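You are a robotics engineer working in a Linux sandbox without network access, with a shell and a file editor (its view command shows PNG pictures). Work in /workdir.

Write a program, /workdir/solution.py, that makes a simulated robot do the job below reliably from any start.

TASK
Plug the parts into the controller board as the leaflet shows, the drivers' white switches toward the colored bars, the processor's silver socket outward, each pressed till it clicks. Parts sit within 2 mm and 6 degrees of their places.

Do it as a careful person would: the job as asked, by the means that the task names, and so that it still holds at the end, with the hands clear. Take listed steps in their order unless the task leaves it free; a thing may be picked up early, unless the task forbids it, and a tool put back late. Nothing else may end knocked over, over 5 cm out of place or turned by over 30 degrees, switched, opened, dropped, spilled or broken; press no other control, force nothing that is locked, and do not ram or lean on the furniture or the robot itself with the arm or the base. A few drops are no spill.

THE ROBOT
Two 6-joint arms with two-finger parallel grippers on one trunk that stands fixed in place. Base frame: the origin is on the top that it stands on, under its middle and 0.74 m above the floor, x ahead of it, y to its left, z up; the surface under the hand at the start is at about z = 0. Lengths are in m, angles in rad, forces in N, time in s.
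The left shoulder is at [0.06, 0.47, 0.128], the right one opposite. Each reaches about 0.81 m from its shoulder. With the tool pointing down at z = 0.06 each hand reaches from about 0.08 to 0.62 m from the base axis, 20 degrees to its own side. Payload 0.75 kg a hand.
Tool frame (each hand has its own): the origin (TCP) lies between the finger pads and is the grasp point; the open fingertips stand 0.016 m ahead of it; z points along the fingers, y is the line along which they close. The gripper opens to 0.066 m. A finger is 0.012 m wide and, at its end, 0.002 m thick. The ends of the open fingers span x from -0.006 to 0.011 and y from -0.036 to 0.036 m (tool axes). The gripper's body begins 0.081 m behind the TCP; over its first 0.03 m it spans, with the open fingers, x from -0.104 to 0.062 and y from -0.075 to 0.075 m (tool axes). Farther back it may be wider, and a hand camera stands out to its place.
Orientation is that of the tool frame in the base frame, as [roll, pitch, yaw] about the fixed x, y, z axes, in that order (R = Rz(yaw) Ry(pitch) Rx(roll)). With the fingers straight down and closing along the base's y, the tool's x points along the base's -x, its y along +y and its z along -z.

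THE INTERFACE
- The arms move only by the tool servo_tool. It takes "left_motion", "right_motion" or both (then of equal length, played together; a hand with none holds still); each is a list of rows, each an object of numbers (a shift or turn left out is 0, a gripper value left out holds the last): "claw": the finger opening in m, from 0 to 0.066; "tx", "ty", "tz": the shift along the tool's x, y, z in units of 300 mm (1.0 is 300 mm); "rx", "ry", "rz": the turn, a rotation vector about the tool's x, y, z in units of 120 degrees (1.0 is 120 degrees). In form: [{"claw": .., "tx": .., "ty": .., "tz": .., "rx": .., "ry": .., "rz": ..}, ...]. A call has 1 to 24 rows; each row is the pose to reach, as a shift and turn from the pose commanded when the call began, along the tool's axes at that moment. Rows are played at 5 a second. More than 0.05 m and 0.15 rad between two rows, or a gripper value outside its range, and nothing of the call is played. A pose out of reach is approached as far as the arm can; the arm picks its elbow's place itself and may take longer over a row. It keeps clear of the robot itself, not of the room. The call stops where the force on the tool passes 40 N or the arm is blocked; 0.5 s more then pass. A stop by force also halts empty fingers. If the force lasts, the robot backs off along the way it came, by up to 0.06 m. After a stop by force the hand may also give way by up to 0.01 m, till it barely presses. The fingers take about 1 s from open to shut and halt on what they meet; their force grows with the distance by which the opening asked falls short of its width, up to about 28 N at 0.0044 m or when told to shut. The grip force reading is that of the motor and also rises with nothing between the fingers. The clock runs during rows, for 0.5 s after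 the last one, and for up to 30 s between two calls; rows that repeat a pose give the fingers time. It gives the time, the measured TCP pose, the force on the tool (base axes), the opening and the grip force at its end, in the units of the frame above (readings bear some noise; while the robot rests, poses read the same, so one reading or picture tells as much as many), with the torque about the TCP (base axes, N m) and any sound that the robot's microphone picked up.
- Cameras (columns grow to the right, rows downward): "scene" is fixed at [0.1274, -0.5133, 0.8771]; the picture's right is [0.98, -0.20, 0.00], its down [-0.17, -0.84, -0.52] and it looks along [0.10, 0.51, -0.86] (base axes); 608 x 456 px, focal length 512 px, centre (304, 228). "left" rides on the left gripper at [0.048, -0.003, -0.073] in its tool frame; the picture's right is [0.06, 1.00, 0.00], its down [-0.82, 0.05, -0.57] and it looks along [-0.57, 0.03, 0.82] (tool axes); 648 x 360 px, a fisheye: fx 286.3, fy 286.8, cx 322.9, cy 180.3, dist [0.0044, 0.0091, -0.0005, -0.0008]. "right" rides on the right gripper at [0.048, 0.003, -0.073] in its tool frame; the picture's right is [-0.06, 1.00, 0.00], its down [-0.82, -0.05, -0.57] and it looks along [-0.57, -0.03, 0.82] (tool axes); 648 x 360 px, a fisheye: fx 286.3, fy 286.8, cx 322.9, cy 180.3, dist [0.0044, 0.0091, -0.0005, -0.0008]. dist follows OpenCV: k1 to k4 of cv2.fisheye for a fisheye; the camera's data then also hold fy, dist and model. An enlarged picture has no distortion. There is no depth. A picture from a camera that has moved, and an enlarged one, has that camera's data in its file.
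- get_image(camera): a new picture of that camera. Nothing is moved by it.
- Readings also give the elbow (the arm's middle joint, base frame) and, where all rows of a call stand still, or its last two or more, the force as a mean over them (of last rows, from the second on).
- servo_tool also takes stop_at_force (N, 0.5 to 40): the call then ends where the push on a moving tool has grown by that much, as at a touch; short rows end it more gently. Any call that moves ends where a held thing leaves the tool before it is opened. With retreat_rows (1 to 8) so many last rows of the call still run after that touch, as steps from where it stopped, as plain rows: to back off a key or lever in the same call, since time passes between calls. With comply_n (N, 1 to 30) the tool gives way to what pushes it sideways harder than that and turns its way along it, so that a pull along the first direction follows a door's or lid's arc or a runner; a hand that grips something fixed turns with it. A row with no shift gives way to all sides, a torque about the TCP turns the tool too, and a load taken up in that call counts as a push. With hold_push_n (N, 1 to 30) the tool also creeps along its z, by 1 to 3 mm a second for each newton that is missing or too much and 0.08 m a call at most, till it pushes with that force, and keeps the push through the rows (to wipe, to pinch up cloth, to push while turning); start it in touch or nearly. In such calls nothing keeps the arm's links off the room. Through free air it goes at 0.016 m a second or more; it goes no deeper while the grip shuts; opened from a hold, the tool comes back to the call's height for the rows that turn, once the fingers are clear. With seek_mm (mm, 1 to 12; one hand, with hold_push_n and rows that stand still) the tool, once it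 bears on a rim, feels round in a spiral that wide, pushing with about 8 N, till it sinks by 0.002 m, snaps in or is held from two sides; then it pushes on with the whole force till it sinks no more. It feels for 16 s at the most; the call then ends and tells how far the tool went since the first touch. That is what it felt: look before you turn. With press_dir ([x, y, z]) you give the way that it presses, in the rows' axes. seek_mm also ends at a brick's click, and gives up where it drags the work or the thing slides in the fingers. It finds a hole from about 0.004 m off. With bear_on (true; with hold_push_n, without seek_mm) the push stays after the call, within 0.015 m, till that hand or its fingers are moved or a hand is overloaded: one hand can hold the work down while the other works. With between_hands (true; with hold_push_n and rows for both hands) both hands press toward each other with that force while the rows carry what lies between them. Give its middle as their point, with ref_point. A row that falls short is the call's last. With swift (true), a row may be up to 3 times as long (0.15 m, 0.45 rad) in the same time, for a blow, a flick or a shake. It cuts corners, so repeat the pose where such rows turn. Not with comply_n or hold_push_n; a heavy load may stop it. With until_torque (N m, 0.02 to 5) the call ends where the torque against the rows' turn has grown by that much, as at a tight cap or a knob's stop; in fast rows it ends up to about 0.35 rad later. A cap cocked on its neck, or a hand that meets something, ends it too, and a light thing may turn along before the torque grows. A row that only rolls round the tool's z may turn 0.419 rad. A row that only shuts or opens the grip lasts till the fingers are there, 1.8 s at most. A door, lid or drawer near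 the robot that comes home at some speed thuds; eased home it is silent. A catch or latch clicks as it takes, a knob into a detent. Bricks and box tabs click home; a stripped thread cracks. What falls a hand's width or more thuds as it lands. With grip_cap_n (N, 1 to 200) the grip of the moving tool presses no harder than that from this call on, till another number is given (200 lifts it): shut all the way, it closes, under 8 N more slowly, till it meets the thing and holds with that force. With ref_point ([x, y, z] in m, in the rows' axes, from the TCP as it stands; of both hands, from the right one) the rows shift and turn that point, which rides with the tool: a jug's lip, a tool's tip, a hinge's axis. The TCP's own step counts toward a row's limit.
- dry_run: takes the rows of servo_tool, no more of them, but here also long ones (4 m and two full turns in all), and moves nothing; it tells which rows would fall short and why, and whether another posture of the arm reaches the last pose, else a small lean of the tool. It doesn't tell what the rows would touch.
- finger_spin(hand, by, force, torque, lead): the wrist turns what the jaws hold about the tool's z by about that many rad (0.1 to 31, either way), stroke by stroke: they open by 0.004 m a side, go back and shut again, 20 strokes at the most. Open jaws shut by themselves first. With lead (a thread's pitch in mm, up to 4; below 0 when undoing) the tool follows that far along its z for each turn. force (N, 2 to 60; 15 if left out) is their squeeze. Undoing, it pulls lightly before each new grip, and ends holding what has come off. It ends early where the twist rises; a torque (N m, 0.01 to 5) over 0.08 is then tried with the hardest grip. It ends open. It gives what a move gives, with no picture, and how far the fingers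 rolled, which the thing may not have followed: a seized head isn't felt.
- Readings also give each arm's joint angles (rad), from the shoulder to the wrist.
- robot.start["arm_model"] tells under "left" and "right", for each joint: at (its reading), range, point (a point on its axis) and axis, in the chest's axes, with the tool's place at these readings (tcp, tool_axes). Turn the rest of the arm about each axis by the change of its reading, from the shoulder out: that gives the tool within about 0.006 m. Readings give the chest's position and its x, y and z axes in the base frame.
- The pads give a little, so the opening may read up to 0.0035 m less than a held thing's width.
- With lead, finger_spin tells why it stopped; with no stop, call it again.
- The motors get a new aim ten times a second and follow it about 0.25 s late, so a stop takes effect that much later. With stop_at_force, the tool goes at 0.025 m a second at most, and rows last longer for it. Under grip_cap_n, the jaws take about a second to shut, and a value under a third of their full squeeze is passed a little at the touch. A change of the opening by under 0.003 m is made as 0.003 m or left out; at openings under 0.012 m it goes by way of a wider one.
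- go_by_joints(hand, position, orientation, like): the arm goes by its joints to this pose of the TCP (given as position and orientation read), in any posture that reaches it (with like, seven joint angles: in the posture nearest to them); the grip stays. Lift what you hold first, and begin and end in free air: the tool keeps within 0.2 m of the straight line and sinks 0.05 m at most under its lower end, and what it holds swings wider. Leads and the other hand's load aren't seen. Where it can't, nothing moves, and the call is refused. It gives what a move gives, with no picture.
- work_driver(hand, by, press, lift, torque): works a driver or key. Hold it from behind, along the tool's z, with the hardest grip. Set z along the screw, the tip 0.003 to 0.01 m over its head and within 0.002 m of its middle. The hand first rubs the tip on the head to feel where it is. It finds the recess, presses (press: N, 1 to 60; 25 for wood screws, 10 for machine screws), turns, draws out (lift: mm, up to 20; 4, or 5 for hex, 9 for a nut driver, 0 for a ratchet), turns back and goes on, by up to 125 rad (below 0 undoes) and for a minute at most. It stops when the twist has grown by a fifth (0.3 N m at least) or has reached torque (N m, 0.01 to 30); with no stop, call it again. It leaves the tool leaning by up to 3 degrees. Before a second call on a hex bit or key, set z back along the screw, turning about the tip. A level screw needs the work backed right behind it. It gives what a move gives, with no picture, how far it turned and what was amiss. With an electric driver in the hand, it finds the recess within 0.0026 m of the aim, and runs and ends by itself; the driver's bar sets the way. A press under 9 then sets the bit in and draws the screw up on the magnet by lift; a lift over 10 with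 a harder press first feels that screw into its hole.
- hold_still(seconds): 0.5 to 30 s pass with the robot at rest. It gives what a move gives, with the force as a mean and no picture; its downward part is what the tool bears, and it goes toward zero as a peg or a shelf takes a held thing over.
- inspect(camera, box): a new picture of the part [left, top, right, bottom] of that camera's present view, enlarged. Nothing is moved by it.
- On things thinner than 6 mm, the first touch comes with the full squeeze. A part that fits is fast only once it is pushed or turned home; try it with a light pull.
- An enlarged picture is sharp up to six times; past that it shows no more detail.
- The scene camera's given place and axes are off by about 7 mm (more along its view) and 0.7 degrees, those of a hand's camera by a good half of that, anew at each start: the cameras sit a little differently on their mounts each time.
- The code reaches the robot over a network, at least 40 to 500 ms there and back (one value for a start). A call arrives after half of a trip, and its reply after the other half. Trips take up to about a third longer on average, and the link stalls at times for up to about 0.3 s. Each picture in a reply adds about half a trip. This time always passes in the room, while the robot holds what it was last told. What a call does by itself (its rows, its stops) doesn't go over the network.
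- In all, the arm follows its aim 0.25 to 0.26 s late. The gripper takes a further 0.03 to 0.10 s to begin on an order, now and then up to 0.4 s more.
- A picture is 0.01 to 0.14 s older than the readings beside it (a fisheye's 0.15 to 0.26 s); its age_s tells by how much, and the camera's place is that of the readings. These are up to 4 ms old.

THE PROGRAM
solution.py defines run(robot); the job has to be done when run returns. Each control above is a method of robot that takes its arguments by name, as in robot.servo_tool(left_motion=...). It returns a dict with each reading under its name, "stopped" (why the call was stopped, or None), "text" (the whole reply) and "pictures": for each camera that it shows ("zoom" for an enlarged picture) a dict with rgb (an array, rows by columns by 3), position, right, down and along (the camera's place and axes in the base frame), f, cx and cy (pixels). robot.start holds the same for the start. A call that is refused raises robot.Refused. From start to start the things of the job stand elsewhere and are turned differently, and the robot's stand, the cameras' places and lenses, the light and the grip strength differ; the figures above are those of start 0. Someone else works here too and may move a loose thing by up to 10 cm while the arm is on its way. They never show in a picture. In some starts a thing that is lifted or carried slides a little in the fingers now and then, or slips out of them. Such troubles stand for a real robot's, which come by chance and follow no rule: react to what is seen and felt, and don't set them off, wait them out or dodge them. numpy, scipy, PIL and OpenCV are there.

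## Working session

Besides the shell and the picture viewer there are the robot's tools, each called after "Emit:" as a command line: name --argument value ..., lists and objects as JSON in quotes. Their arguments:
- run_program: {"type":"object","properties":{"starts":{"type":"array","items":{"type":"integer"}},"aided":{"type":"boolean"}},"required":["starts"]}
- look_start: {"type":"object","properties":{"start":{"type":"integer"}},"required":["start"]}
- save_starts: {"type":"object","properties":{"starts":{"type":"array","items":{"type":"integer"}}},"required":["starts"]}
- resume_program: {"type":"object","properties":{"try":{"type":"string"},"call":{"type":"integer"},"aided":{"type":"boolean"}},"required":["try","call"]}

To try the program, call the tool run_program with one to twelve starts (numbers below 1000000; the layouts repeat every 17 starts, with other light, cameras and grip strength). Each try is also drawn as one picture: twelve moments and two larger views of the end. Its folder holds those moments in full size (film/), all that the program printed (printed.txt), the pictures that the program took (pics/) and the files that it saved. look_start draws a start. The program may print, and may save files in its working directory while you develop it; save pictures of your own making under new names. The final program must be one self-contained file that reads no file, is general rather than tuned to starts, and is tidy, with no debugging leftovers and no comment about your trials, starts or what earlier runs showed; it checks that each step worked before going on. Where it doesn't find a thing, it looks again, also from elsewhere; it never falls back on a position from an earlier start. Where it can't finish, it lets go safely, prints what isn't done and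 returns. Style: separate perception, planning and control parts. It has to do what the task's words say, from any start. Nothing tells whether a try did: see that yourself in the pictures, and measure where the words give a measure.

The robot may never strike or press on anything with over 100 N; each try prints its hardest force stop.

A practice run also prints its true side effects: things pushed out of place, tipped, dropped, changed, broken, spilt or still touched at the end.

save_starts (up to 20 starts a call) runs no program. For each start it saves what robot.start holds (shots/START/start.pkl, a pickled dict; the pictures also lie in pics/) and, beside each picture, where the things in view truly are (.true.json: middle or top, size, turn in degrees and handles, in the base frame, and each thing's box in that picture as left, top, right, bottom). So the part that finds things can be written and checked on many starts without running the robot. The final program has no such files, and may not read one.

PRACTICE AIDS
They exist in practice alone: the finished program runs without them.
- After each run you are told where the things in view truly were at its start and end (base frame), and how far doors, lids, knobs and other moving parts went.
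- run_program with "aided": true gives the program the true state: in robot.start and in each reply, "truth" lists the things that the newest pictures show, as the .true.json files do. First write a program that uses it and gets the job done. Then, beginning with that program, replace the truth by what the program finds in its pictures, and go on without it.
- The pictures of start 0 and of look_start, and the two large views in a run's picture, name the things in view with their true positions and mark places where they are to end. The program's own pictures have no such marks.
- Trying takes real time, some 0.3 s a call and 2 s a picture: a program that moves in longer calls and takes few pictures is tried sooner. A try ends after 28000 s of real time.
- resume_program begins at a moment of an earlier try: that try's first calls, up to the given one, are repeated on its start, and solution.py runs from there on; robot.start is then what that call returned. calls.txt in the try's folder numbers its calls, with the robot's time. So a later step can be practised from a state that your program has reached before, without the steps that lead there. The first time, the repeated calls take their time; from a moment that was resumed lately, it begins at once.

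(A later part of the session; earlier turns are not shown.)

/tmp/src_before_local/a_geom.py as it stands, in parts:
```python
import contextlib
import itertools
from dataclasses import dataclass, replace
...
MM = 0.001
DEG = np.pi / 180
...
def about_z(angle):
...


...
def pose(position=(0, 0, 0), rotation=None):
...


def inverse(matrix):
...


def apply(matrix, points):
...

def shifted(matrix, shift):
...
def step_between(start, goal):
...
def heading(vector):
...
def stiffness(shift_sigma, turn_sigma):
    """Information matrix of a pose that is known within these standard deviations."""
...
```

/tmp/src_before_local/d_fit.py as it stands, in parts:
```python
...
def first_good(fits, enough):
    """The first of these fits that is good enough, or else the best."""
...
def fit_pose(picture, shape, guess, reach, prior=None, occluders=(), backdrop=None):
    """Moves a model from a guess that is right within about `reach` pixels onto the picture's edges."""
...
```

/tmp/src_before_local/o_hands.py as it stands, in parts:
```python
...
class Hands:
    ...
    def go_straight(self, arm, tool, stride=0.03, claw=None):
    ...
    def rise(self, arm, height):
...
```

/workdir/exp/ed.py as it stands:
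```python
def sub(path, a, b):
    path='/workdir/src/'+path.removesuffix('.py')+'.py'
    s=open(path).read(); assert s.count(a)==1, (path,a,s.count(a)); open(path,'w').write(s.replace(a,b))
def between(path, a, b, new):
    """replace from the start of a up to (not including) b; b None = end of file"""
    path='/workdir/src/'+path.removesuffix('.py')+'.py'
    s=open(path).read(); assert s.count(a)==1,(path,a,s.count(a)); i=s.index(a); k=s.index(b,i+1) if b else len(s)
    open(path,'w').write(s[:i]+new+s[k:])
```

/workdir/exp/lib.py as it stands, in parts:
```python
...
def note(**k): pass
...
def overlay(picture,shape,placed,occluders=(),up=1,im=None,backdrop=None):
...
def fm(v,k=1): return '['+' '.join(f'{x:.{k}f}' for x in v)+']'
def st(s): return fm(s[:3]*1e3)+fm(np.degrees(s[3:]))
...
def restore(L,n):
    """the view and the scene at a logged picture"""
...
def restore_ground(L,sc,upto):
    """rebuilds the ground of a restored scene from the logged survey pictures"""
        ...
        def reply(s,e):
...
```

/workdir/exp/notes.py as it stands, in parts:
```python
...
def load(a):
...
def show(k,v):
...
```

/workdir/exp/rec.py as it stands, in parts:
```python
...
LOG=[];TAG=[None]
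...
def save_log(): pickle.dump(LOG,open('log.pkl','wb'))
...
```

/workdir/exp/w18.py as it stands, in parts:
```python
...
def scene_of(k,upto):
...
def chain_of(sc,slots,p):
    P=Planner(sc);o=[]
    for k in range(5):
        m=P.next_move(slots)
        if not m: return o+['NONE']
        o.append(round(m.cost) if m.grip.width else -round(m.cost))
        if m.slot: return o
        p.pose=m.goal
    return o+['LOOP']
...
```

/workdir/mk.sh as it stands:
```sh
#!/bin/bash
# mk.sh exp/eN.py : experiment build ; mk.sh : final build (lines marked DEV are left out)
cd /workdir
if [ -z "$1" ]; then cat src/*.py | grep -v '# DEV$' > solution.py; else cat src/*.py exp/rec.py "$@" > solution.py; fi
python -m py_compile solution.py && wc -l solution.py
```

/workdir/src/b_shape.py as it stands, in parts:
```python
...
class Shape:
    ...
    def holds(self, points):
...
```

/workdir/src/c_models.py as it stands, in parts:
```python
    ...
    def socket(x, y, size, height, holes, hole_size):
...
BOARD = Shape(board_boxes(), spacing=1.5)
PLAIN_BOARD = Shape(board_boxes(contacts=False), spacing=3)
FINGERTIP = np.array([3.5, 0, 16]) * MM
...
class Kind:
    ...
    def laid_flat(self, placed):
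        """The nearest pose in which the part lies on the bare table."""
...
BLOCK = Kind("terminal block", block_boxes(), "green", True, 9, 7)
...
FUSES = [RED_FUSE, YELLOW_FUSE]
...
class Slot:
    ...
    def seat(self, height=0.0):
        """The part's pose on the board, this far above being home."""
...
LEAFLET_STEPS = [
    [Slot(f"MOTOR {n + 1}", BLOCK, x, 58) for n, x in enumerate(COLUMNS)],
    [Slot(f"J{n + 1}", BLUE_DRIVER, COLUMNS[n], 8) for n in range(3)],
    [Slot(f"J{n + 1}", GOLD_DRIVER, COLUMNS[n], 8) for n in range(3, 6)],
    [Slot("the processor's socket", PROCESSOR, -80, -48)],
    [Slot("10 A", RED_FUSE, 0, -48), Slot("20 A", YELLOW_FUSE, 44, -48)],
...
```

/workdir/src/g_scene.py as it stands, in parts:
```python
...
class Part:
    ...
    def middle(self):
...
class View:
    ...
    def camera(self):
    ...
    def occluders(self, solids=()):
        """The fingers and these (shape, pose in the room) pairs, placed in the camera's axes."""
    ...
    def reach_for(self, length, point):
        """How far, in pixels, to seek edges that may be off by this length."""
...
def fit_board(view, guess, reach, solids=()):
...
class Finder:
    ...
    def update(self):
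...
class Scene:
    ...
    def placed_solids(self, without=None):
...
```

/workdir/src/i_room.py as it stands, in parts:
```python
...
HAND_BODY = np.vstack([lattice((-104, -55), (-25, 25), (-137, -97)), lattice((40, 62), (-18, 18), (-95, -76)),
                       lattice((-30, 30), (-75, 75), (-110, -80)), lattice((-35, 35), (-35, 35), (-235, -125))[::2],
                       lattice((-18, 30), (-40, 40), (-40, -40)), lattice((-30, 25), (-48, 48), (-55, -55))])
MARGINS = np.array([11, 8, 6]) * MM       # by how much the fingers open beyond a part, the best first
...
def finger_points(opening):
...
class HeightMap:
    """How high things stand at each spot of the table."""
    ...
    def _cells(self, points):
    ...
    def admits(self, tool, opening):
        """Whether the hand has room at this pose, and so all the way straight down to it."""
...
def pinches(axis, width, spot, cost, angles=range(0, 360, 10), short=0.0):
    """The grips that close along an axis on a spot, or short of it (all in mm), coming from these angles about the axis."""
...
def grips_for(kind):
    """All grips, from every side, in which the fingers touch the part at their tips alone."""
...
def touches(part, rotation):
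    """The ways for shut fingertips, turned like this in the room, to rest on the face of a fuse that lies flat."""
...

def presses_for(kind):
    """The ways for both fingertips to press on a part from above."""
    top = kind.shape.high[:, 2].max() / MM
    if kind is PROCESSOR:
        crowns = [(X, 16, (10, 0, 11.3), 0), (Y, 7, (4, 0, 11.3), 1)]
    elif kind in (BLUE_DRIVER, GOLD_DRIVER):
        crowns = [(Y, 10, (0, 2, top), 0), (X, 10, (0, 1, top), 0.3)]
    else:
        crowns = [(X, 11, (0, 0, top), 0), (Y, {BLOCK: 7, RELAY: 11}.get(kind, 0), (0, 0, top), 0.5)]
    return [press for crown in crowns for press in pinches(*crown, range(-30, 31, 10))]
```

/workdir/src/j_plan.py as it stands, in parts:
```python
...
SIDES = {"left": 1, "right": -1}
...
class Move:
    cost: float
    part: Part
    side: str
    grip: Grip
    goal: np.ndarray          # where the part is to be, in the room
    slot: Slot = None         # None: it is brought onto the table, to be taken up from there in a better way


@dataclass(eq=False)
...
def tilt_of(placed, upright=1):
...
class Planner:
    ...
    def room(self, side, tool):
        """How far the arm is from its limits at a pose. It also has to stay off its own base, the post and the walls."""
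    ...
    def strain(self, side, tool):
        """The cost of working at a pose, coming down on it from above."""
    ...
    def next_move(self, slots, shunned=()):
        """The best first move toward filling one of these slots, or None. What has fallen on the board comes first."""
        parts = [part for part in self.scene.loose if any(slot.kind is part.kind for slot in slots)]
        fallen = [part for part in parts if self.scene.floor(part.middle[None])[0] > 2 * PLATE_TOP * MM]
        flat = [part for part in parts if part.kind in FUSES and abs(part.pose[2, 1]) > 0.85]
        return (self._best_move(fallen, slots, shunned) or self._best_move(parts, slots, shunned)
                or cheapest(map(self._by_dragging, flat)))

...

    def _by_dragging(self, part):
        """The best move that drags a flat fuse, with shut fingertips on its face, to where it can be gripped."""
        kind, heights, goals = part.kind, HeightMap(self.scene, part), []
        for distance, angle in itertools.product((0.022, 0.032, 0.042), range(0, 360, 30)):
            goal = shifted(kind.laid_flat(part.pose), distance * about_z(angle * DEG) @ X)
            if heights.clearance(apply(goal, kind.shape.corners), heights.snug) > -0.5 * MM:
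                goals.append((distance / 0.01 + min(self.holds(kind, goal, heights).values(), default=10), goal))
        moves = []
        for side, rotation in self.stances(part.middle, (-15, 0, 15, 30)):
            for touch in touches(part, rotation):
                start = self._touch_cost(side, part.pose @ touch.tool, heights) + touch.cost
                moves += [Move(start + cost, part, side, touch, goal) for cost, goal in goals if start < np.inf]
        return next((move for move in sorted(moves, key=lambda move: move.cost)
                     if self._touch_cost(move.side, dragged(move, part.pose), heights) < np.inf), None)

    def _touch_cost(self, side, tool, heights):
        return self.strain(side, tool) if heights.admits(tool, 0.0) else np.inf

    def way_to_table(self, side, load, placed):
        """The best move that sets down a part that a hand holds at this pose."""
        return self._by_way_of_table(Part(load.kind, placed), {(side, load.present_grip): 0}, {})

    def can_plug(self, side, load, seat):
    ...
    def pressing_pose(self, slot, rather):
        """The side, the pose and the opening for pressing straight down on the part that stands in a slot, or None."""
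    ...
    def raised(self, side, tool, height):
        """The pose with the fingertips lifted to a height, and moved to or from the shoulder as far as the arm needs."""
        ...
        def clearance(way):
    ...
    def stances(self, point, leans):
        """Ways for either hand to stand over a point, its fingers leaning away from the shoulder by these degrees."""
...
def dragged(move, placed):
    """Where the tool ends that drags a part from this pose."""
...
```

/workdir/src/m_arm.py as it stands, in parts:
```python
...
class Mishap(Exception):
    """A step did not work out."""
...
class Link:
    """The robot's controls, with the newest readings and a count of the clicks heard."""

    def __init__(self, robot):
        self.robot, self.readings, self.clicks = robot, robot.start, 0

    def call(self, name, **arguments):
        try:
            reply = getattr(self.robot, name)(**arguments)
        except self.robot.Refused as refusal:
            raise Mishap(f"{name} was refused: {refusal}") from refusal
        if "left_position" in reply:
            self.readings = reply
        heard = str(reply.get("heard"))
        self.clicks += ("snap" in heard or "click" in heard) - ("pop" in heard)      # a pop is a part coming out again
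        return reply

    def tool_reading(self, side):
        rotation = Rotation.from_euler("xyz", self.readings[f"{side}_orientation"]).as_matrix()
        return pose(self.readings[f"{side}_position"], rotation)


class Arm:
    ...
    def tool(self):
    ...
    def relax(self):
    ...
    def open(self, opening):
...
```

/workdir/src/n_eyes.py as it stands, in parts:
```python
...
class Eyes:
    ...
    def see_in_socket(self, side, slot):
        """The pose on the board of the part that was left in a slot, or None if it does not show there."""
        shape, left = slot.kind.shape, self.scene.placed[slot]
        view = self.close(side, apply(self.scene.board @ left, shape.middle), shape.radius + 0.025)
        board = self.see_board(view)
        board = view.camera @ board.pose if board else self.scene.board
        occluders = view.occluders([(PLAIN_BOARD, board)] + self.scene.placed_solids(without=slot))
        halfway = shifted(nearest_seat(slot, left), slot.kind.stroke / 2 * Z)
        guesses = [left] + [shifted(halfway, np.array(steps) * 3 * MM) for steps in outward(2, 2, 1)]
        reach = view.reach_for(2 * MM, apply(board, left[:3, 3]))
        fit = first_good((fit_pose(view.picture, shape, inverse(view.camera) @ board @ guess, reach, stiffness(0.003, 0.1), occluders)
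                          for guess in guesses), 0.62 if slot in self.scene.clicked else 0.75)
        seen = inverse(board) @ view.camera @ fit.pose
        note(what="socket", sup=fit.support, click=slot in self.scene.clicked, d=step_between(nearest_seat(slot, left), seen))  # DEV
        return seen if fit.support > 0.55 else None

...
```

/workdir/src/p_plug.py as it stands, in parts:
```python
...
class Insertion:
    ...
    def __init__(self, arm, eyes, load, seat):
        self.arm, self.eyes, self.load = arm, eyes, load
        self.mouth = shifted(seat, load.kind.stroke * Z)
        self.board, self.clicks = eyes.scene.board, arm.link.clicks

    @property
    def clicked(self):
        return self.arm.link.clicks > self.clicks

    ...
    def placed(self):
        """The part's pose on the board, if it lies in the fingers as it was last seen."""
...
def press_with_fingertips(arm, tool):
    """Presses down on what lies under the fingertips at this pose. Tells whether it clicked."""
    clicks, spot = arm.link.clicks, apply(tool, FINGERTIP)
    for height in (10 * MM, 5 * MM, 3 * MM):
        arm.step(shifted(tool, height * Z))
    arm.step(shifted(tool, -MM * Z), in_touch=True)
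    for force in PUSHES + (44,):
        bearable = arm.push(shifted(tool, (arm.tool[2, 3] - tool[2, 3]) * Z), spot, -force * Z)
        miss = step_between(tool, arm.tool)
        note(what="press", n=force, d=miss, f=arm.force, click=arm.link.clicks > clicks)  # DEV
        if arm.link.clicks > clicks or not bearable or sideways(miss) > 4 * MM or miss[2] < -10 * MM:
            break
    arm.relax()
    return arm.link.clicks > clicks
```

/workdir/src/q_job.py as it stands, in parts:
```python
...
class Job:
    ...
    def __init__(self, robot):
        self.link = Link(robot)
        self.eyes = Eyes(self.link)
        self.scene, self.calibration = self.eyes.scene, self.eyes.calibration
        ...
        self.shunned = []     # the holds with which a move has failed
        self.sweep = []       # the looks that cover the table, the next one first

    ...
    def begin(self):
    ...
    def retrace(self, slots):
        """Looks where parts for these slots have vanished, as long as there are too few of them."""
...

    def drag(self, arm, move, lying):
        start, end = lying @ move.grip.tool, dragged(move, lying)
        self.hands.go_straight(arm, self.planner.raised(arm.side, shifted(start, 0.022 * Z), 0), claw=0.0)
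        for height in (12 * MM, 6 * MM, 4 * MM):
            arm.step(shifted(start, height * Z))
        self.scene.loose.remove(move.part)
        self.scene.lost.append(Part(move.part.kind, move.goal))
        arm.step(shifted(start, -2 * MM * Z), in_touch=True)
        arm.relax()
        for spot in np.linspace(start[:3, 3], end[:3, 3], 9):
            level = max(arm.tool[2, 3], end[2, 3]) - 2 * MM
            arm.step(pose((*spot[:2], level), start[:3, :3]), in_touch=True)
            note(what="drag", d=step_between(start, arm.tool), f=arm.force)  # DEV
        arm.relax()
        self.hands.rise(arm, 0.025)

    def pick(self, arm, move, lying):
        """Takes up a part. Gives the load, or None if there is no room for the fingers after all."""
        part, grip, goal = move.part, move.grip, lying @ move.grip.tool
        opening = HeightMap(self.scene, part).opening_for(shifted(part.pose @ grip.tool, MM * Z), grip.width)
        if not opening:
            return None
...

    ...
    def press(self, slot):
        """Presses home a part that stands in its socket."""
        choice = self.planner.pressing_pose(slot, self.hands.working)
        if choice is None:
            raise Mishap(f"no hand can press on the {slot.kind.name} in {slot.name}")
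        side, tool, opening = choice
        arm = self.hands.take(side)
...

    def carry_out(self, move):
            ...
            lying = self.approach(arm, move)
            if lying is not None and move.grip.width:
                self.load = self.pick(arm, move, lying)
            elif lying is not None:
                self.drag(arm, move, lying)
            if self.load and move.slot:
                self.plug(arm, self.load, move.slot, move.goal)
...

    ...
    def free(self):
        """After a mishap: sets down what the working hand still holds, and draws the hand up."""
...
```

```bash
cd /workdir/exp; python notes.py 28:411 "" 106-163 | grep -v hover | cut -c1-150; cat > x7.py <<'E'
from lib import *
from notes import load
L=load('28:411');v,sc=restore(L,120);slot=SLOT['MOTOR 2']
solids=sc.placed_solids()+[p.solid for p in sc.loose]
f=fit_board(v,sc.board,0.003,solids);print(f.support,f.count,st(step_between(sc.board,v.camera@f.pose)))
im=overlay(v.picture,BOARD,f.pose,v.occluders(solids));im=overlay(v.picture,BLOCK.shape,f.pose@sc.placed[slot],v.occluders([(PLAIN_BOARD,v.camera@f.pose)]),im=im)
print(im.shape);show([im,v.picture.rgb],2)
E
rm -f ../tmp/a.png; python x7.py
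```

```text
106 atgrip  [0.9 -0.7 -0.7][-0.2 0.1 -0.2] bias=[1 5 2 -2 -1 4] w=12.9
108 held  sup=0.603 [0.9 -0.4 -0.3][1.1 -0.0 0.2]
108 board  sup=0.785 b=[0.1 -0.0 0.4][-0.2 0.1 0.0]
108 look  [-0.9 -0.2 17.5][1.3 0.3 -0.3]
112 held  sup=0.69 [-0.1 0.4 0.3][-1.1 0.2 -0.1]
112 board  sup=0.77 b=[-0.1 -0.1 0.4][-0.2 0.2 0.1]
112 look  [-0.5 -1.5 4.5][-1.2 -0.1 -0.2]
113 dab  [-0.2 -0.1 -4.0][-1.0 0.0 0.1] f=[-2 2 2]
114 push  n=8 [0.1 0.1 -6.1][-0.3 -0.3 0.2] f=[8 -6 10] click=False
115 push  n=14 [0.0 -0.0 -6.2][0.1 -0.1 -0.1] f=[-1 -1 14] click=False
116   << snap None
116 push  n=20 [0.3 0.3 -7.4][0.2 -0.2 -0.1] f=[8 -8 18] click=True
120 socket  sup=0.696 click=True [3.6 0.8 2.8][2.0 -7.5 0.0]
120 MOVE MOTOR 2 kind=terminal block side=left at=[444 126 28] w=13.9 tilt=0
122 pick  kind=terminal block sup=0.815 [-0.2 -0.3 0.5][-0.1 0.3 -0.1]
127 atgrip  [0.1 1.4 -1.6][0.2 -0.0 0.2] bias=[1 1 2 -5 -4 2] w=12.9
128   << pop None
129 held  sup=0.708 [-4.0 0.5 3.2][-1.5 -7.1 -0.3]
129 board  sup=0.783 b=[-0.1 0.3 -0.6][0.0 0.1 -0.0]
129 look  [-3.8 0.7 11.4][-1.3 6.8 0.7]
133 held  sup=0.668 [0.0 -0.1 0.0][0.2 -0.0 -0.1]
133 board  sup=0.757 b=[0.0 -0.1 0.6][-0.2 0.1 0.1]
133 look  [1.5 0.2 3.7][0.2 -0.1 -0.2]
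134 dab  [0.2 -0.0 -4.1][-0.3 0.7 -0.3] f=[-2 2 2]
135 push  n=8 [0.1 -0.4 -6.8][-0.2 0.2 -0.1] f=[2 -1 9] click=False
136 push  n=14 [-0.0 -0.3 -7.1][0.1 0.1 -0.1] f=[5 -3 15] click=False
137   << snap None
137 push  n=20 [0.2 0.1 -7.9][0.1 -0.1 0.1] f=[8 -6 18] click=False
138 push  n=26 [0.2 0.2 -8.0][0.1 -0.0 -0.0] f=[-2 -0 21] click=False
139 push  n=32 [0.1 0.1 -8.1][-0.0 -0.0 -0.0] f=[-0 -1 23] click=False
140 push  n=38 [0.1 0.2 -8.2][0.2 0.1 -0.0] f=[5 -4 30] click=False
142 held  sup=0.638 [0.3 -0.0 -0.5][0.1 -0.2 0.2]
142 board  sup=0.733 b=[0.0 -0.1 0.2][-0.2 0.0 0.0]
142 look  [0.2 0.0 -7.0][0.2 0.1 0.1]
145 socket  sup=0.795 click=False [0.3 0.1 -0.1][0.3 -0.2 -0.2]
153 press  n=8 [-1.1 0.3 -0.5][0.1 0.2 0.1] f=[3 -3 10] click=False
154 press  n=14 [-1.2 0.4 -0.7][-0.2 0.0 0.1] f=[4 -2 16] click=False
155 press  n=20 [-1.1 0.3 -0.7][0.1 0.1 0.1] f=[3 -2 20] click=False
156 press  n=26 [-1.0 0.3 -0.8][0.1 0.2 0.1] f=[3 -2 24] click=False
157 press  n=32 [-1.0 0.4 -0.9][-0.0 0.1 0.1] f=[1 -0 28] click=False
158 press  n=38 [-1.0 0.4 -1.0][-0.0 0.1 0.1] f=[-1 -0 32] click=False
162 socket  sup=0.84 click=False [-0.1 0.3 -0.0][0.5 0.1 -0.4]
0.7697481364631785 388 [-0.1 -0.2 0.5][-0.4 0.1 0.1]
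(648, 648, 3)
```

View /workdir/tmp/a.png

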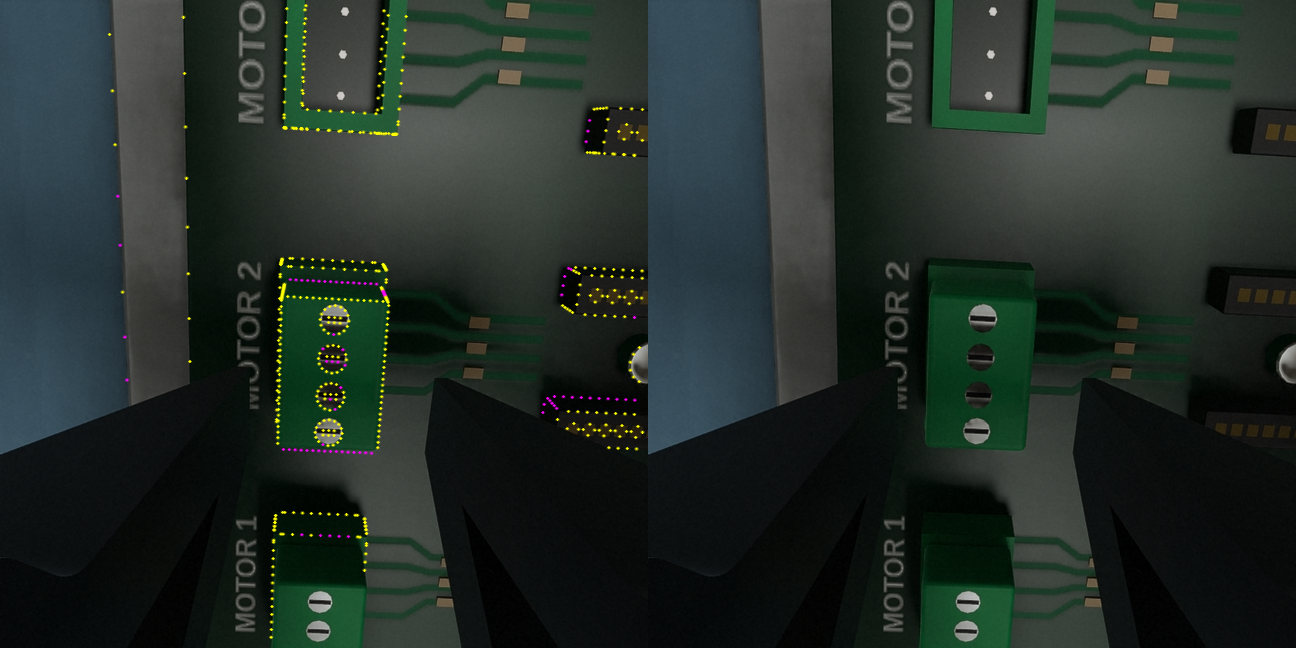

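```bash
cd /workdir/exp; cat >> x7.py <<'E'
board=v.camera@f.pose;occ=v.occluders([(PLAIN_BOARD,board)]+sc.placed_solids(without=slot));left=sc.placed[slot]
for reach in(3,6,10,20):
    g=fit_pose(v.picture,BLOCK.shape,f.pose@left,reach,stiffness(0.003,0.1),occ);print(reach,round(g.support,2),st(step_between(left,inverse(f.pose)@g.pose)))
print(v.reach_for(2*MM,apply(board,left[:3,3])))
E
python x7.py; python - <<'E'
from notes import *
import glob
R=[]
for r in(21,25,28):
  for d in sorted(glob.glob('/workdir/runs/%03d_start*'%r)):
    run=f'{r}:'+d.split('start')[1];kind=None
    for e in load(run):
        for n in e.get('notes',[]):
            if n['what']=='MOVE': kind=n['kind']
            if n['what']=='socket' and n['click']:
                R.append(n['sup'])
                if n['sup']<0.62 or np.linalg.norm(n['d'][:3])>0.002: print(run,e['n'],kind,round(n['sup'],2),show('d',n['d']))
print(len(R),np.percentile(R,[0,1,5,25,50]))
E
python notes.py 28:311 MOVE,pick,MISHAP,survey 0-420 | cut -c1-150 | head -40;  python notes.py 28:311 SEARCH | cut -c1-150 | head -12 | tr '\n' ' '
```

```text
0.7697481364631785 388 [-0.1 -0.2 0.5][-0.4 0.1 0.1]
(648, 648, 3)
3 0.74 [0.9 -0.0 0.4][-0.1 -1.7 -0.0]
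6 0.74 [1.0 -0.1 0.5][-0.3 -1.8 -0.1]
10 0.73 [0.9 0.0 0.4][-0.1 -1.7 -0.1]
20 0.74 [3.6 0.6 3.4][1.0 -7.2 0.1]
12.489811291928657
21:205 520 relay 0.75 [2.3 0.1 -0.1][0.8 -3.1 0.2]
21:218 408 yellow fuse 0.77 [0.6 -1.1 -1.7][-4.7 -0.8 -0.5]
25:307 521 relay 0.74 [2.4 0.7 0.8][1.5 -3.3 0.4]
25:319 159 terminal block 0.82 [2.0 0.9 -1.9][2.7 -4.9 0.3]
28:408 569 relay 0.74 [2.0 0.7 0.7][1.3 -2.6 0.3]
28:411 120 terminal block 0.7 [3.6 0.8 2.8][2.0 -7.5 0.0]
536 [0.64351398 0.67067763 0.70112805 0.7666664  0.81733265]
50 survey  n=15
50 MOVE None kind=terminal block side=right at=[201 -213 11] w=13.9 tilt=0
52 pick  kind=terminal block sup=0.901 [-1.0 2.1 0.4][-0.1 0.3 1.8]
71 MOVE MOTOR 6 kind=terminal block side=right at=[294 -325 11] w=13.9 tilt=0
73 pick  kind=terminal block sup=0.901 [0.1 1.6 0.1][0.0 0.3 0.5]
93 MOVE MOTOR 5 kind=terminal block side=right at=[302 -500 11] w=13.9 tilt=0
96 pick  kind=terminal block sup=0.884 [-0.5 1.1 -1.0][-0.2 0.5 -0.3]
116 MOVE MOTOR 4 kind=terminal block side=right at=[562 -372 11] w=13.9 tilt=0
118 pick  kind=terminal block sup=0.883 [0.1 -0.3 -2.2][-0.2 -0.3 0.3]
138 MOVE MOTOR 3 kind=terminal block side=right at=[186 -339 11] w=13.9 tilt=10
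141 pick  kind=terminal block sup=0.882 [0.3 2.0 0.4][-0.2 -0.2 0.1]
174 MOVE MOTOR 2 kind=terminal block side=right at=[638 -368 11] w=21 tilt=20
177 SEARCH  at=[704 -335 11] 179 SEARCH  at=[704 -335 11] 183 SEARCH  at=[704 -335 11] 187 SEARCH  at=[648 -272 0] 189 SEARCH  at=[648 400 0] 193 SEARCH  at=[88 400 0] 193 SEARCH  at=[88 -384 0] 193 SEARCH  at=[200 512 0] 193 SEARCH  at=[648 512 0] 193 SEARCH  at=[536 512 0] 193 SEARCH  at=[312 512 0] 193 SEARCH  at=[424 512 0] 
```

```bash
cd /workdir/exp; cat > /tmp/x.py <<'E'
from ed import *
sub('m_arm','''"""The robot's controls, with the newest readings and a count of the clicks heard."""''','''"""The robot's controls, with the newest readings and the sounds of parts going home and coming out."""''')
sub('m_arm',"self.robot, self.readings, self.clicks = robot, robot.start, 0","self.robot, self.readings, self.sounds = robot, robot.start, []")
between('m_arm',"        heard = str(","    def tool_reading","""        self.sounds += re.findall("snap|click|pop", str(reply.get("heard")))
        return reply

    def listen(self):
        self.sounds = []

    @property
    def clicked(self):
        \"\"\"Whether a part has clicked home since listening began, and has not popped out again.\"\"\"
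        return bool(self.sounds) and self.sounds[-1] != "pop"

""")
sub('p_plug',"""        self.board, self.clicks = eyes.scene.board, arm.link.clicks
""","""        self.board = eyes.scene.board
        arm.link.listen()
""")
sub('p_plug',"return self.arm.link.clicks > self.clicks","return self.arm.link.clicked")
sub('p_plug',"""    clicks, spot = arm.link.clicks, apply(tool, FINGERTIP)
""","""    arm.link.listen()
""")
sub('p_plug',"* Z), spot, -force * Z)","* Z), apply(tool, FINGERTIP), -force * Z)")
sub('p_plug',"click=arm.link.clicks > clicks)","click=arm.link.clicked)")
sub('p_plug',"if arm.link.clicks > clicks or","if arm.link.clicked or")
sub('p_plug',"return arm.link.clicks > clicks","return arm.link.clicked")
E
PYTHONPATH=.:$PYTHONPATH python /tmp/x.py; head -24 ../src/a_geom.py; cat > x8.py <<'E'
from w18 import *
L=load('28:311');v,sc=restore(L,187);restore_ground(L,sc,187);print([(p.kind.name,fm(p.middle*1e3,0)) for p in sc.loose if p.kind is BLOCK])
def hm(sc,p,at):
    H=HeightMap(sc,p);im=cv2.applyColorMap(np.uint8(np.clip(H.heights/0.27,0,1)**0.5*255),cv2.COLORMAP_JET)[:,:,::-1].copy()
    c=np.int32(H._cells(np.array(at)));cv2.circle(im,tuple(int(a) for a in c),5,(255,255,255),1)
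    im=im[max(c[1]-110,0):c[1]+110,max(c[0]-110,0):c[0]+110];return cv2.resize(np.ascontiguousarray(np.rot90(im[::-1])),(400,400),interpolation=cv2.INTER_NEAREST)
p=[p for p in sc.loose if p.kind is BLOCK][0];ims=[hm(sc,p,p.middle)]
P=Planner(sc);H=HeightMap(sc,p)
for g in grips_for(BLOCK):
    t=p.pose@g.tool
    if tilt_of(t,-1)<62*DEG and P.room('right',t)>-0.1: print(g.width,round(np.degrees(tilt_of(t,-1))),round(P.room('right',t),2),round(P.room('right',shifted(t,0.025*Z)),2),'fingers %.3f body %.3f'%(H.clearance(apply(t,finger_points(g.width+0.006)),H.snug),H.clearance(apply(t,HAND_BODY),H.roomy)))
for k,at in((4,(.517,-.181,0)),(5,(.617,-.307,0)),(12,(.651,-.24,0)),(14,(.54,-.174,0))): ims.append(hm(scene_of(k,0),None,at))
ims.append(cv2.resize(v.picture.rgb if 0 else pic(L[183])['rgb'],(400,400)))
show(ims,3)
E
sed -i 's/^import itertools$/import itertools\nimport re/' ../src/a_geom.py; rm -f ../tmp/a.png; python x8.py
```

```text
import contextlib
import itertools
from dataclasses import dataclass, replace
from functools import lru_cache

import cv2
import numpy as np
from scipy.optimize import linprog
from scipy.spatial import ConvexHull
from scipy.spatial.transform import Rotation

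MM = 0.001
DEG = np.pi / 180
X, Y, Z = np.eye(3)


# ======================================================================================
# Geometry
# ======================================================================================

def turn(axis, angle=1.0):
    return cv2.Rodrigues(np.asarray(axis, float) * angle)[0]


[('terminal block', '[702 -337 11]')]
0.021 20 0.02 0.01 fingers -0.131 body -0.148
0.021 30 0.08 0.07 fingers -0.028 body -0.129
0.021 40 0.2 0.21 fingers -0.004 body -0.119
0.021 50 -0.04 -0.01 fingers 0.010 body -0.104
0.021 50 -0.03 0.01 fingers 0.010 body -0.101
0.021 40 0.23 0.28 fingers -0.011 body -0.109
0.021 30 0.34 0.36 fingers -0.122 body -0.125
0.021 20 0.16 0.14 fingers -0.149 body -0.143
```

View /workdir/tmp/a.png

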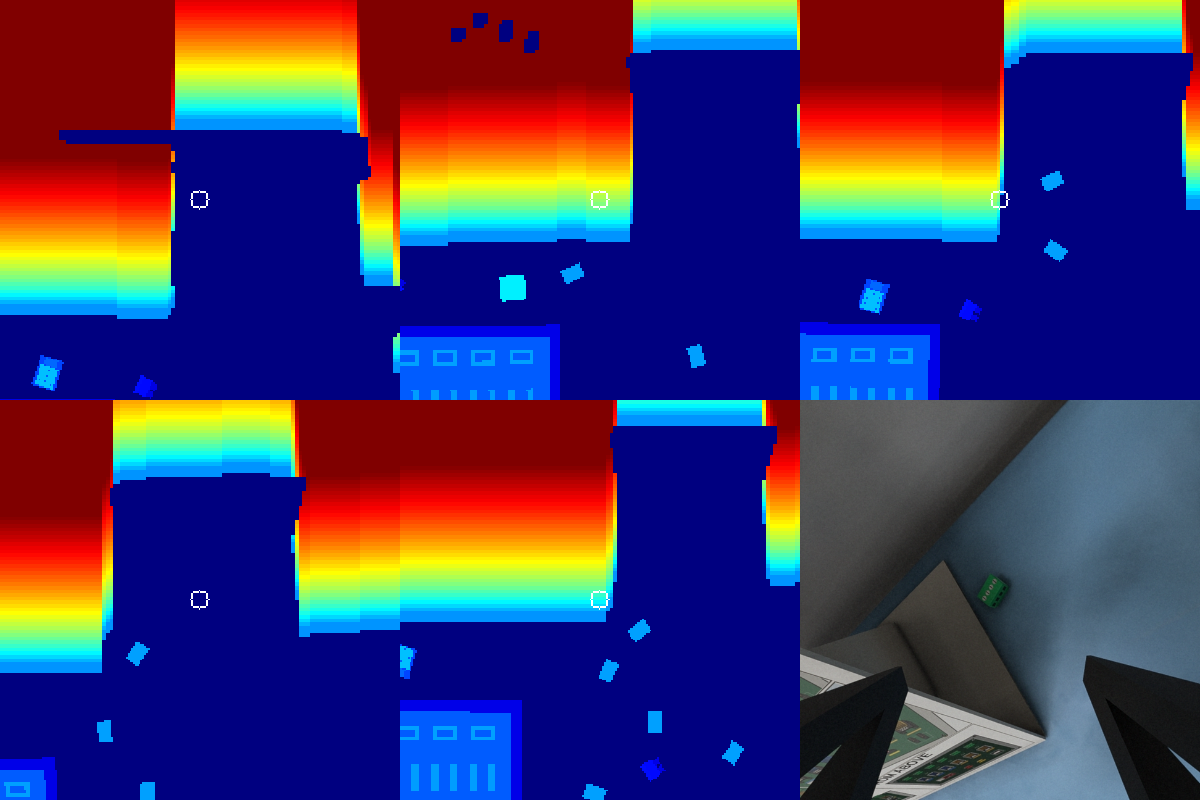

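View /workdir/runs/028_start311/pics/000_scene.png

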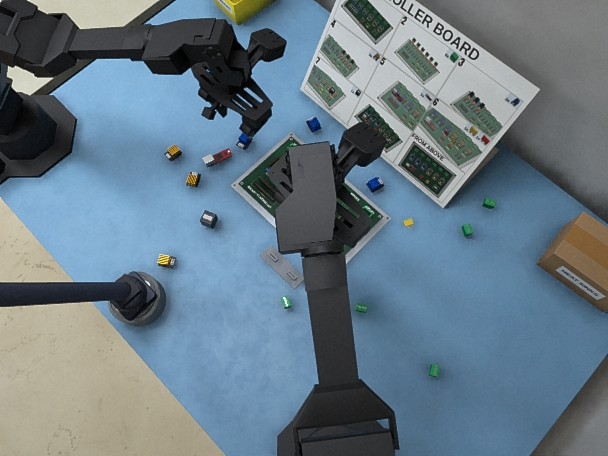

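```bash
cd /workdir/exp; cat > /tmp/x.py <<'E'
from ed import *
sub('n_eyes',"""        fit = first_good((fit_pose(view.picture, shape, inverse(view.camera) @ board @ guess, reach, stiffness(0.003, 0.1), occluders)
                          for guess in guesses), 0.62 if slot in self.scene.clicked else 0.75)
""","""        prior, enough = (stiffness(0.0005, 0.01), 0.58) if slot in self.scene.clicked else (stiffness(0.003, 0.1), 0.75)
        fit = first_good((fit_pose(view.picture, shape, inverse(view.camera) @ board @ guess, reach, prior, occluders)
                          for guess in guesses), enough)
""")
sub('i_room','''def presses_for(kind):''','''def clasps(part):
    """The ways to shut the fingers on a part askew, which does for pulling it along the table."""
    corners = apply(part.pose, part.kind.shape.corners)
    for axis in (about_z(angle * DEG) @ X for angle in range(0, 180, 15)):
        width = np.ptp(corners @ axis) / MM
        for grip in pinches(axis, width, part.middle / MM, width / 20, range(-50, 51, 10)) if width < 50 else ():
            yield replace(grip, tool=inverse(part.pose) @ grip.tool)


def presses_for(kind):''')
sub('j_plan',"""in a better way
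""","""in a better way
    drags: bool = False       # whether it is pulled along the table instead of being lifted
""")
sub('j_plan',"""        flat = [part for part in parts if part.kind in FUSES and abs(part.pose[2, 1]) > 0.85]
""","""        stuck = (part for part in parts if not self.holds(part.kind, part.pose, HeightMap(self.scene, part)))
""")
sub('j_plan',"map(self._by_dragging, flat)","map(self._by_dragging, stuck)")
between('j_plan',"    def _by_dragging(","    def way_to_table",'''    def _by_dragging(self, part):
        """The best move that drags a part to where it can be gripped, or at least nearer to the robot."""
        kind, heights, goals = part.kind, HeightMap(self.scene, part), []
        flat = kind in FUSES and abs(part.pose[2, 1]) > 0.85
        for distance, angle in itertools.product((0.022, 0.032, 0.042) if flat else (0.03, 0.06), range(0, 360, 30)):
            goal = shifted(kind.laid_flat(part.pose), distance * about_z(angle * DEG) @ X)
            if heights.clearance(apply(goal, kind.shape.corners), heights.snug) > -0.5 * MM:
                onward = min(self.holds(kind, goal, heights).values(), default=20)
                goals.append((distance / 0.02 + np.linalg.norm(goal[:2, 3]) / 0.04 + onward, goal))
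        ways = ([(side, touch) for side, rotation in self.stances(part.middle, (-15, 0, 15, 30)) for touch in touches(part, rotation)]
                if flat else itertools.product(SIDES, clasps(part)))
        moves = []
        for side, grip in ways:
            start = self._dragging_cost(side, grip, part.pose @ grip.tool, heights) + grip.cost
            moves += [Move(start + cost, part, side, grip, goal, drags=True) for cost, goal in goals if start < np.inf]
        return next((move for move in sorted(moves, key=lambda move: move.cost)
                     if self._dragging_cost(move.side, move.grip, dragged(move, part.pose), heights) < np.inf), None)

    def _dragging_cost(self, side, grip, tool, heights):
        return self.strain(side, tool) if heights.admits(tool, grip.width and grip.width + MARGINS[1]) else np.inf

''')
between('q_job',"    def drag(","    def pick(",'''    def drag(self, arm, move, lying):
        """Pulls a part along the table, between the fingers or, if it lies flat, under their shut tips."""
        start, end = lying @ move.grip.tool, dragged(move, lying)
        opening, lean = (move.grip.width + MARGINS[1], 0) if move.grip.width else (0.0, 2 * MM)
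        self.hands.go_straight(arm, self.planner.raised(arm.side, shifted(start, 0.022 * Z), 0), claw=opening)
        for height in (12 * MM, 6 * MM, 4 * MM):
            arm.step(shifted(start, height * Z))
        self.scene.loose.remove(move.part)
        self.scene.lost.append(Part(move.part.kind, move.goal))
        arm.step(shifted(start, -lean * Z), in_touch=True)
        arm.relax()
        arm.open(0.0)
        for spot in np.linspace(start[:3, 3], end[:3, 3], 9):
            level = max(arm.tool[2, 3], end[2, 3]) - lean if lean else end[2, 3]
            arm.step(pose((*spot[:2], level), start[:3, :3]), in_touch=True)
            note(what="drag", d=step_between(start, arm.tool), f=arm.force, w=arm.width * 1e3)  # DEV
        arm.relax()
        arm.open(opening)
        self.hands.rise(arm, 0.025)

''')
sub('q_job',"""            if lying is not None and move.grip.width:
                self.load = self.pick(arm, move, lying)
            elif lying is not None:
                self.drag(arm, move, lying)
""","""            if lying is not None and move.drags:
                self.drag(arm, move, lying)
            elif lying is not None:
                self.load = self.pick(arm, move, lying)
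""")
sub('q_job','''        """Presses home a part that stands in its socket."""
        choice = self.planner.pressing_pose(slot, self.hands.working)
        if choice is None:
            raise Mishap(f"no hand can press on the {slot.kind.name} in {slot.name}")
''','''        """Presses home a part that stands in its socket. If that does not help, it is to be taken out and plugged in anew."""
        self.pressed.append(slot)
        choice = self.planner.pressing_pose(slot, self.hands.working)
        if choice is None or self.pressed.count(slot) % 3 == 0:
            self.scene.loose.append(Part(slot.kind, self.scene.board @ self.scene.placed.pop(slot)))
            return
''')
sub('q_job',"""        self.sweep = []  ""","""        self.pressed = []     # the slots at which a part has stuck, once for each time
        self.sweep = []  """)
E
PYTHONPATH=.:$PYTHONPATH python /tmp/x.py; sed -i 's/o.append(round(m.cost) if m.grip.width else -round(m.cost))/o.append(-round(m.cost) if m.drags else round(m.cost))/' w18.py
cat >> x7.py <<'E'
for reach in(6,12.5,20):
    g=fit_pose(v.picture,BLOCK.shape,f.pose@left,reach,stiffness(0.0005,0.01),occ);print(reach,round(g.support,2),st(step_between(left,inverse(f.pose)@g.pose)))
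E
python x7.py | tail -3
cat > x9.py <<'E'
# parts beside the leaflet and far out
from w18 import *
if sys.argv[1]=='real':
    L=load('28:311');v,sc=restore(L,187);restore_ground(L,sc,187);p=[p for p in sc.loose if p.kind is BLOCK][0]
    m=Planner(sc).next_move([SLOT['MOTOR 1']]);print(m and (m.cost,m.side,m.drags,m.grip.width,np.degrees(tilt_of(p.pose@m.grip.tool,-1)),m.goal[:3,3]));print(chain_of(sc,[SLOT['MOTOR 1']],p));sys.exit()
rng=np.random.default_rng(int(sys.argv[1]));bad=n=dr=0
for k in map(int,sys.argv[2].split(',')):
  for step,slots in enumerate(LEAFLET_STEPS):
    sc=scene_of(k,step);every=sc.loose;mine=[p for p in every if any(s.kind is p.kind for s in slots)];base=[p for p in every if p not in mine]
    mine=[p for p in mine if p.middle[0]>0.45]
    sc.loose=base;H=HeightMap(sc);wide=cv2.dilate(H.heights,np.ones((11,11),np.uint8))
    for q in mine*int(sys.argv[3]):
        a=rng.uniform(-1.6,1.6);d=rng.uniform(0.06,0.1)
        placed=shifted(q.kind.laid_flat(q.pose),d*about_z(a)@X);p=Part(q.kind,placed);sc.loose=base+[p]
        if H.clearance(apply(placed,q.kind.shape.points)*(1,1,0),wide)<0: continue
        slot=[s for s in slots if s.kind is p.kind];slot=slot[rng.integers(len(slot))]
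        old=dict(sc.placed);sc.placed.update({s:s.seat() for s in slots if s is not slot and s.kind is p.kind});mid=p.middle
        r=chain_of(sc,[slot],p);n+=1;sc.placed=old;drag=any(not isinstance(x,str) and x<0 for x in r);dr+=drag
        if isinstance(r[-1],str) or drag: bad+=isinstance(r[-1],str);print(k,p.kind.name,slot.name,fm(q.middle*1e3,0),fm(mid*1e3,0),r,flush=True)
print(bad,'bad',dr,'dragged of',n)
E
python x9.py real; (timeout 500 python x9.py 1 0,1,2,4,5,6,7,8 8 & timeout 500 python x9.py 1 9,10,11,12,13,14,15,16 8; wait)
```

```text
6 0.71 [0.4 0.1 0.1][0.2 -0.4 -0.1]
12.5 0.71 [0.4 0.1 0.1][0.2 -0.4 -0.1]
20 0.71 [0.4 0.1 0.0][0.2 -0.4 -0.1]
(np.float64(27.794175829769237), 'right', True, np.float64(0.02505000521465295), np.float64(29.999999999999993), array([ 0.6502, -0.367 ,  0.    ]))
[-28, 3]
9 gold driver J6 [566 335 11] [662 330 11] [-24, 4, 1]
1 red fuse 10 A [568 -287 2] [659 -286 2] [-25, 18, 11]
1 red fuse 10 A [568 -287 2] [634 -282 2] [-23, 15, 11]
2 blue driver J3 [546 360 14] [583 279 14] [-23, 1]
5 terminal block MOTOR 3 [637 -367 11] [720 -414 11] [-27, 3]
5 terminal block MOTOR 6 [637 -367 11] [697 -343 11] [-27, 3]
8 terminal block MOTOR 3 [636 -275 11] [690 -232 11] [-25, 5]
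8 terminal block MOTOR 5 [636 -275 11] [693 -230 11] [-27, 3]
8 terminal block MOTOR 1 [636 -275 11] [728 -283 11] [-28, 6, 0]
0 bad 8 dragged of 119
13 yellow fuse 20 A [477 96 5] [546 52 2] [-17, 15, 11]
16 yellow fuse 20 A [475 -125 2] [518 -176 2] [-16, 11]
0 bad 3 dragged of 144
```

```bash
cd /workdir/exp; cat drag.py; cat drop.py; python w18.py 5 11,13,14,15 25 | tail -5
```

```text
# dev lab: drags each fuse twice, then plugs the fuses
def run(robot):
    job=Job(robot)
    try:
        job.begin()
        slots=LEAFLET_STEPS[4]
        for k in range(3):
            for kind in FUSES:
                try:
                    job.retrace(slots)
                    parts=[p for p in job.scene.loose if p.kind is kind]
                    if parts and k and parts[0].middle[2]<0.0026: continue
                    if not parts: print('no',kind.name);continue
                    for attempt in range(2):
                        m=job.planner._by_dragging(parts[0])
                        if not m: print('no drag',kind.name);break
                        before=parts[0].middle;n=len(LOG)
                        note(what="MOVE",kind=kind.name,side=m.side,at=before*1e3,to=apply(m.goal,kind.shape.middle)*1e3,tilt=tilt_of(parts[0].pose@m.grip.tool,-1)/DEG)
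                        job.carry_out(m)
                        if parts[0] not in job.scene.loose: break
                    job.retrace(slots)
                    print(n,kind.name,m.side,'from',(before*1e3).round(),'goal',(apply(m.goal,kind.shape.middle)*1e3).round(),'now',[(p.middle*1e3).round() for p in job.scene.loose if p.kind is kind])
                except Mishap as e: print('mishap',e);job.free()
        pass
    finally: save_log()
# dev lab: the fingers are opened now and then in mid-carry, to test the recovery
_travel=Arm.travel
DROP=dict(rng=None,p=0.14)
def _dropping(self,waypoints,claw=None,stride=0.03):
    rng=DROP['rng']
    if self.held_width and len(waypoints)>=3 and rng.random()<DROP['p']:
        way=[self.angles]+waypoints[:-1]
        lengths=np.cumsum([0]+[gap(self.chain.forward(a),self.chain.forward(b))[0] for a,b in zip(way,way[1:])])
        at=rng.uniform(0.01,0.06) if rng.random()<0.4 else rng.uniform(0.05,1)*lengths[-1]
        k=min(np.searchsorted(lengths,at),len(way)-1);share=np.clip((at-lengths[k-1])/max(lengths[k]-lengths[k-1],1e-6),0,1)
        _travel(self,way[1:k]+[way[k-1]+share*(way[k]-way[k-1])],claw,stride)
        note(what='DROP',at=apply(self.tool,FINGERTIP)*1e3)
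        self._play([self.command]*3,self.held_width+0.008);self._play([self.command]*5,0.0)
        return
    _travel(self,waypoints,claw,stride)
Arm.travel=_dropping
def run(robot):
    DROP['rng']=np.random.default_rng(int(abs(np.sum(robot.start['left_joint angles']))*1e6)+int(robot.start['pictures']['left']['rgb'].sum()))
    try: Job(robot).do()
    finally: save_log()
0 of 98
```

```bash
cd /workdir/exp; cat > tow.py <<'E'
# dev lab: tows parts with random clasps
_clasps=clasps
def clasps(part):
    return [replace(g,cost=RNG.uniform(0,60)) for g in _clasps(part)]
def run(robot):
    global RNG
    RNG=np.random.default_rng(int(robot.start['pictures']['left']['rgb'].sum()))
    job=Job(robot)
    try:
        job.begin()
        for kind,slots in [(s[0].kind,s) for s in LEAFLET_STEPS if s[0].kind not in FUSES]:
            for k in range(3 if kind is BLOCK else 1):
                try:
                    parts=[p for p in job.scene.loose if p.kind is kind]
                    part=parts[RNG.integers(len(parts))]
                    for attempt in range(2):
                        m=job.planner._by_dragging(part)
                        if not m: print('no drag',kind.name);break
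                        before=part.middle;n=len(LOG);tool=part.pose@m.grip.tool
                        job.carry_out(m)
                        if part not in job.scene.loose: break
                    job.retrace(slots);goal=apply(m.goal,kind.shape.middle)
                    now=min((p for p in job.scene.loose if p.kind is kind),key=lambda p:np.linalg.norm(p.middle-goal))
                    print(n,kind.name,m.side,'tilt %.0f askew %.0f'%(tilt_of(tool,-1)/DEG,heading(m.grip.tool[:3,1])/DEG%90),'planned',((goal-before)*1e3).round(),'off',((now.middle-goal)*1e3).round(),'tilt now %.0f'%(tilt_of(now.pose)/DEG))
                except Mishap as e: print('mishap',e);job.free()
    finally: save_log()
E
cd ..; ./mk.sh exp/tow.py
```

```text
2474 solution.py
```

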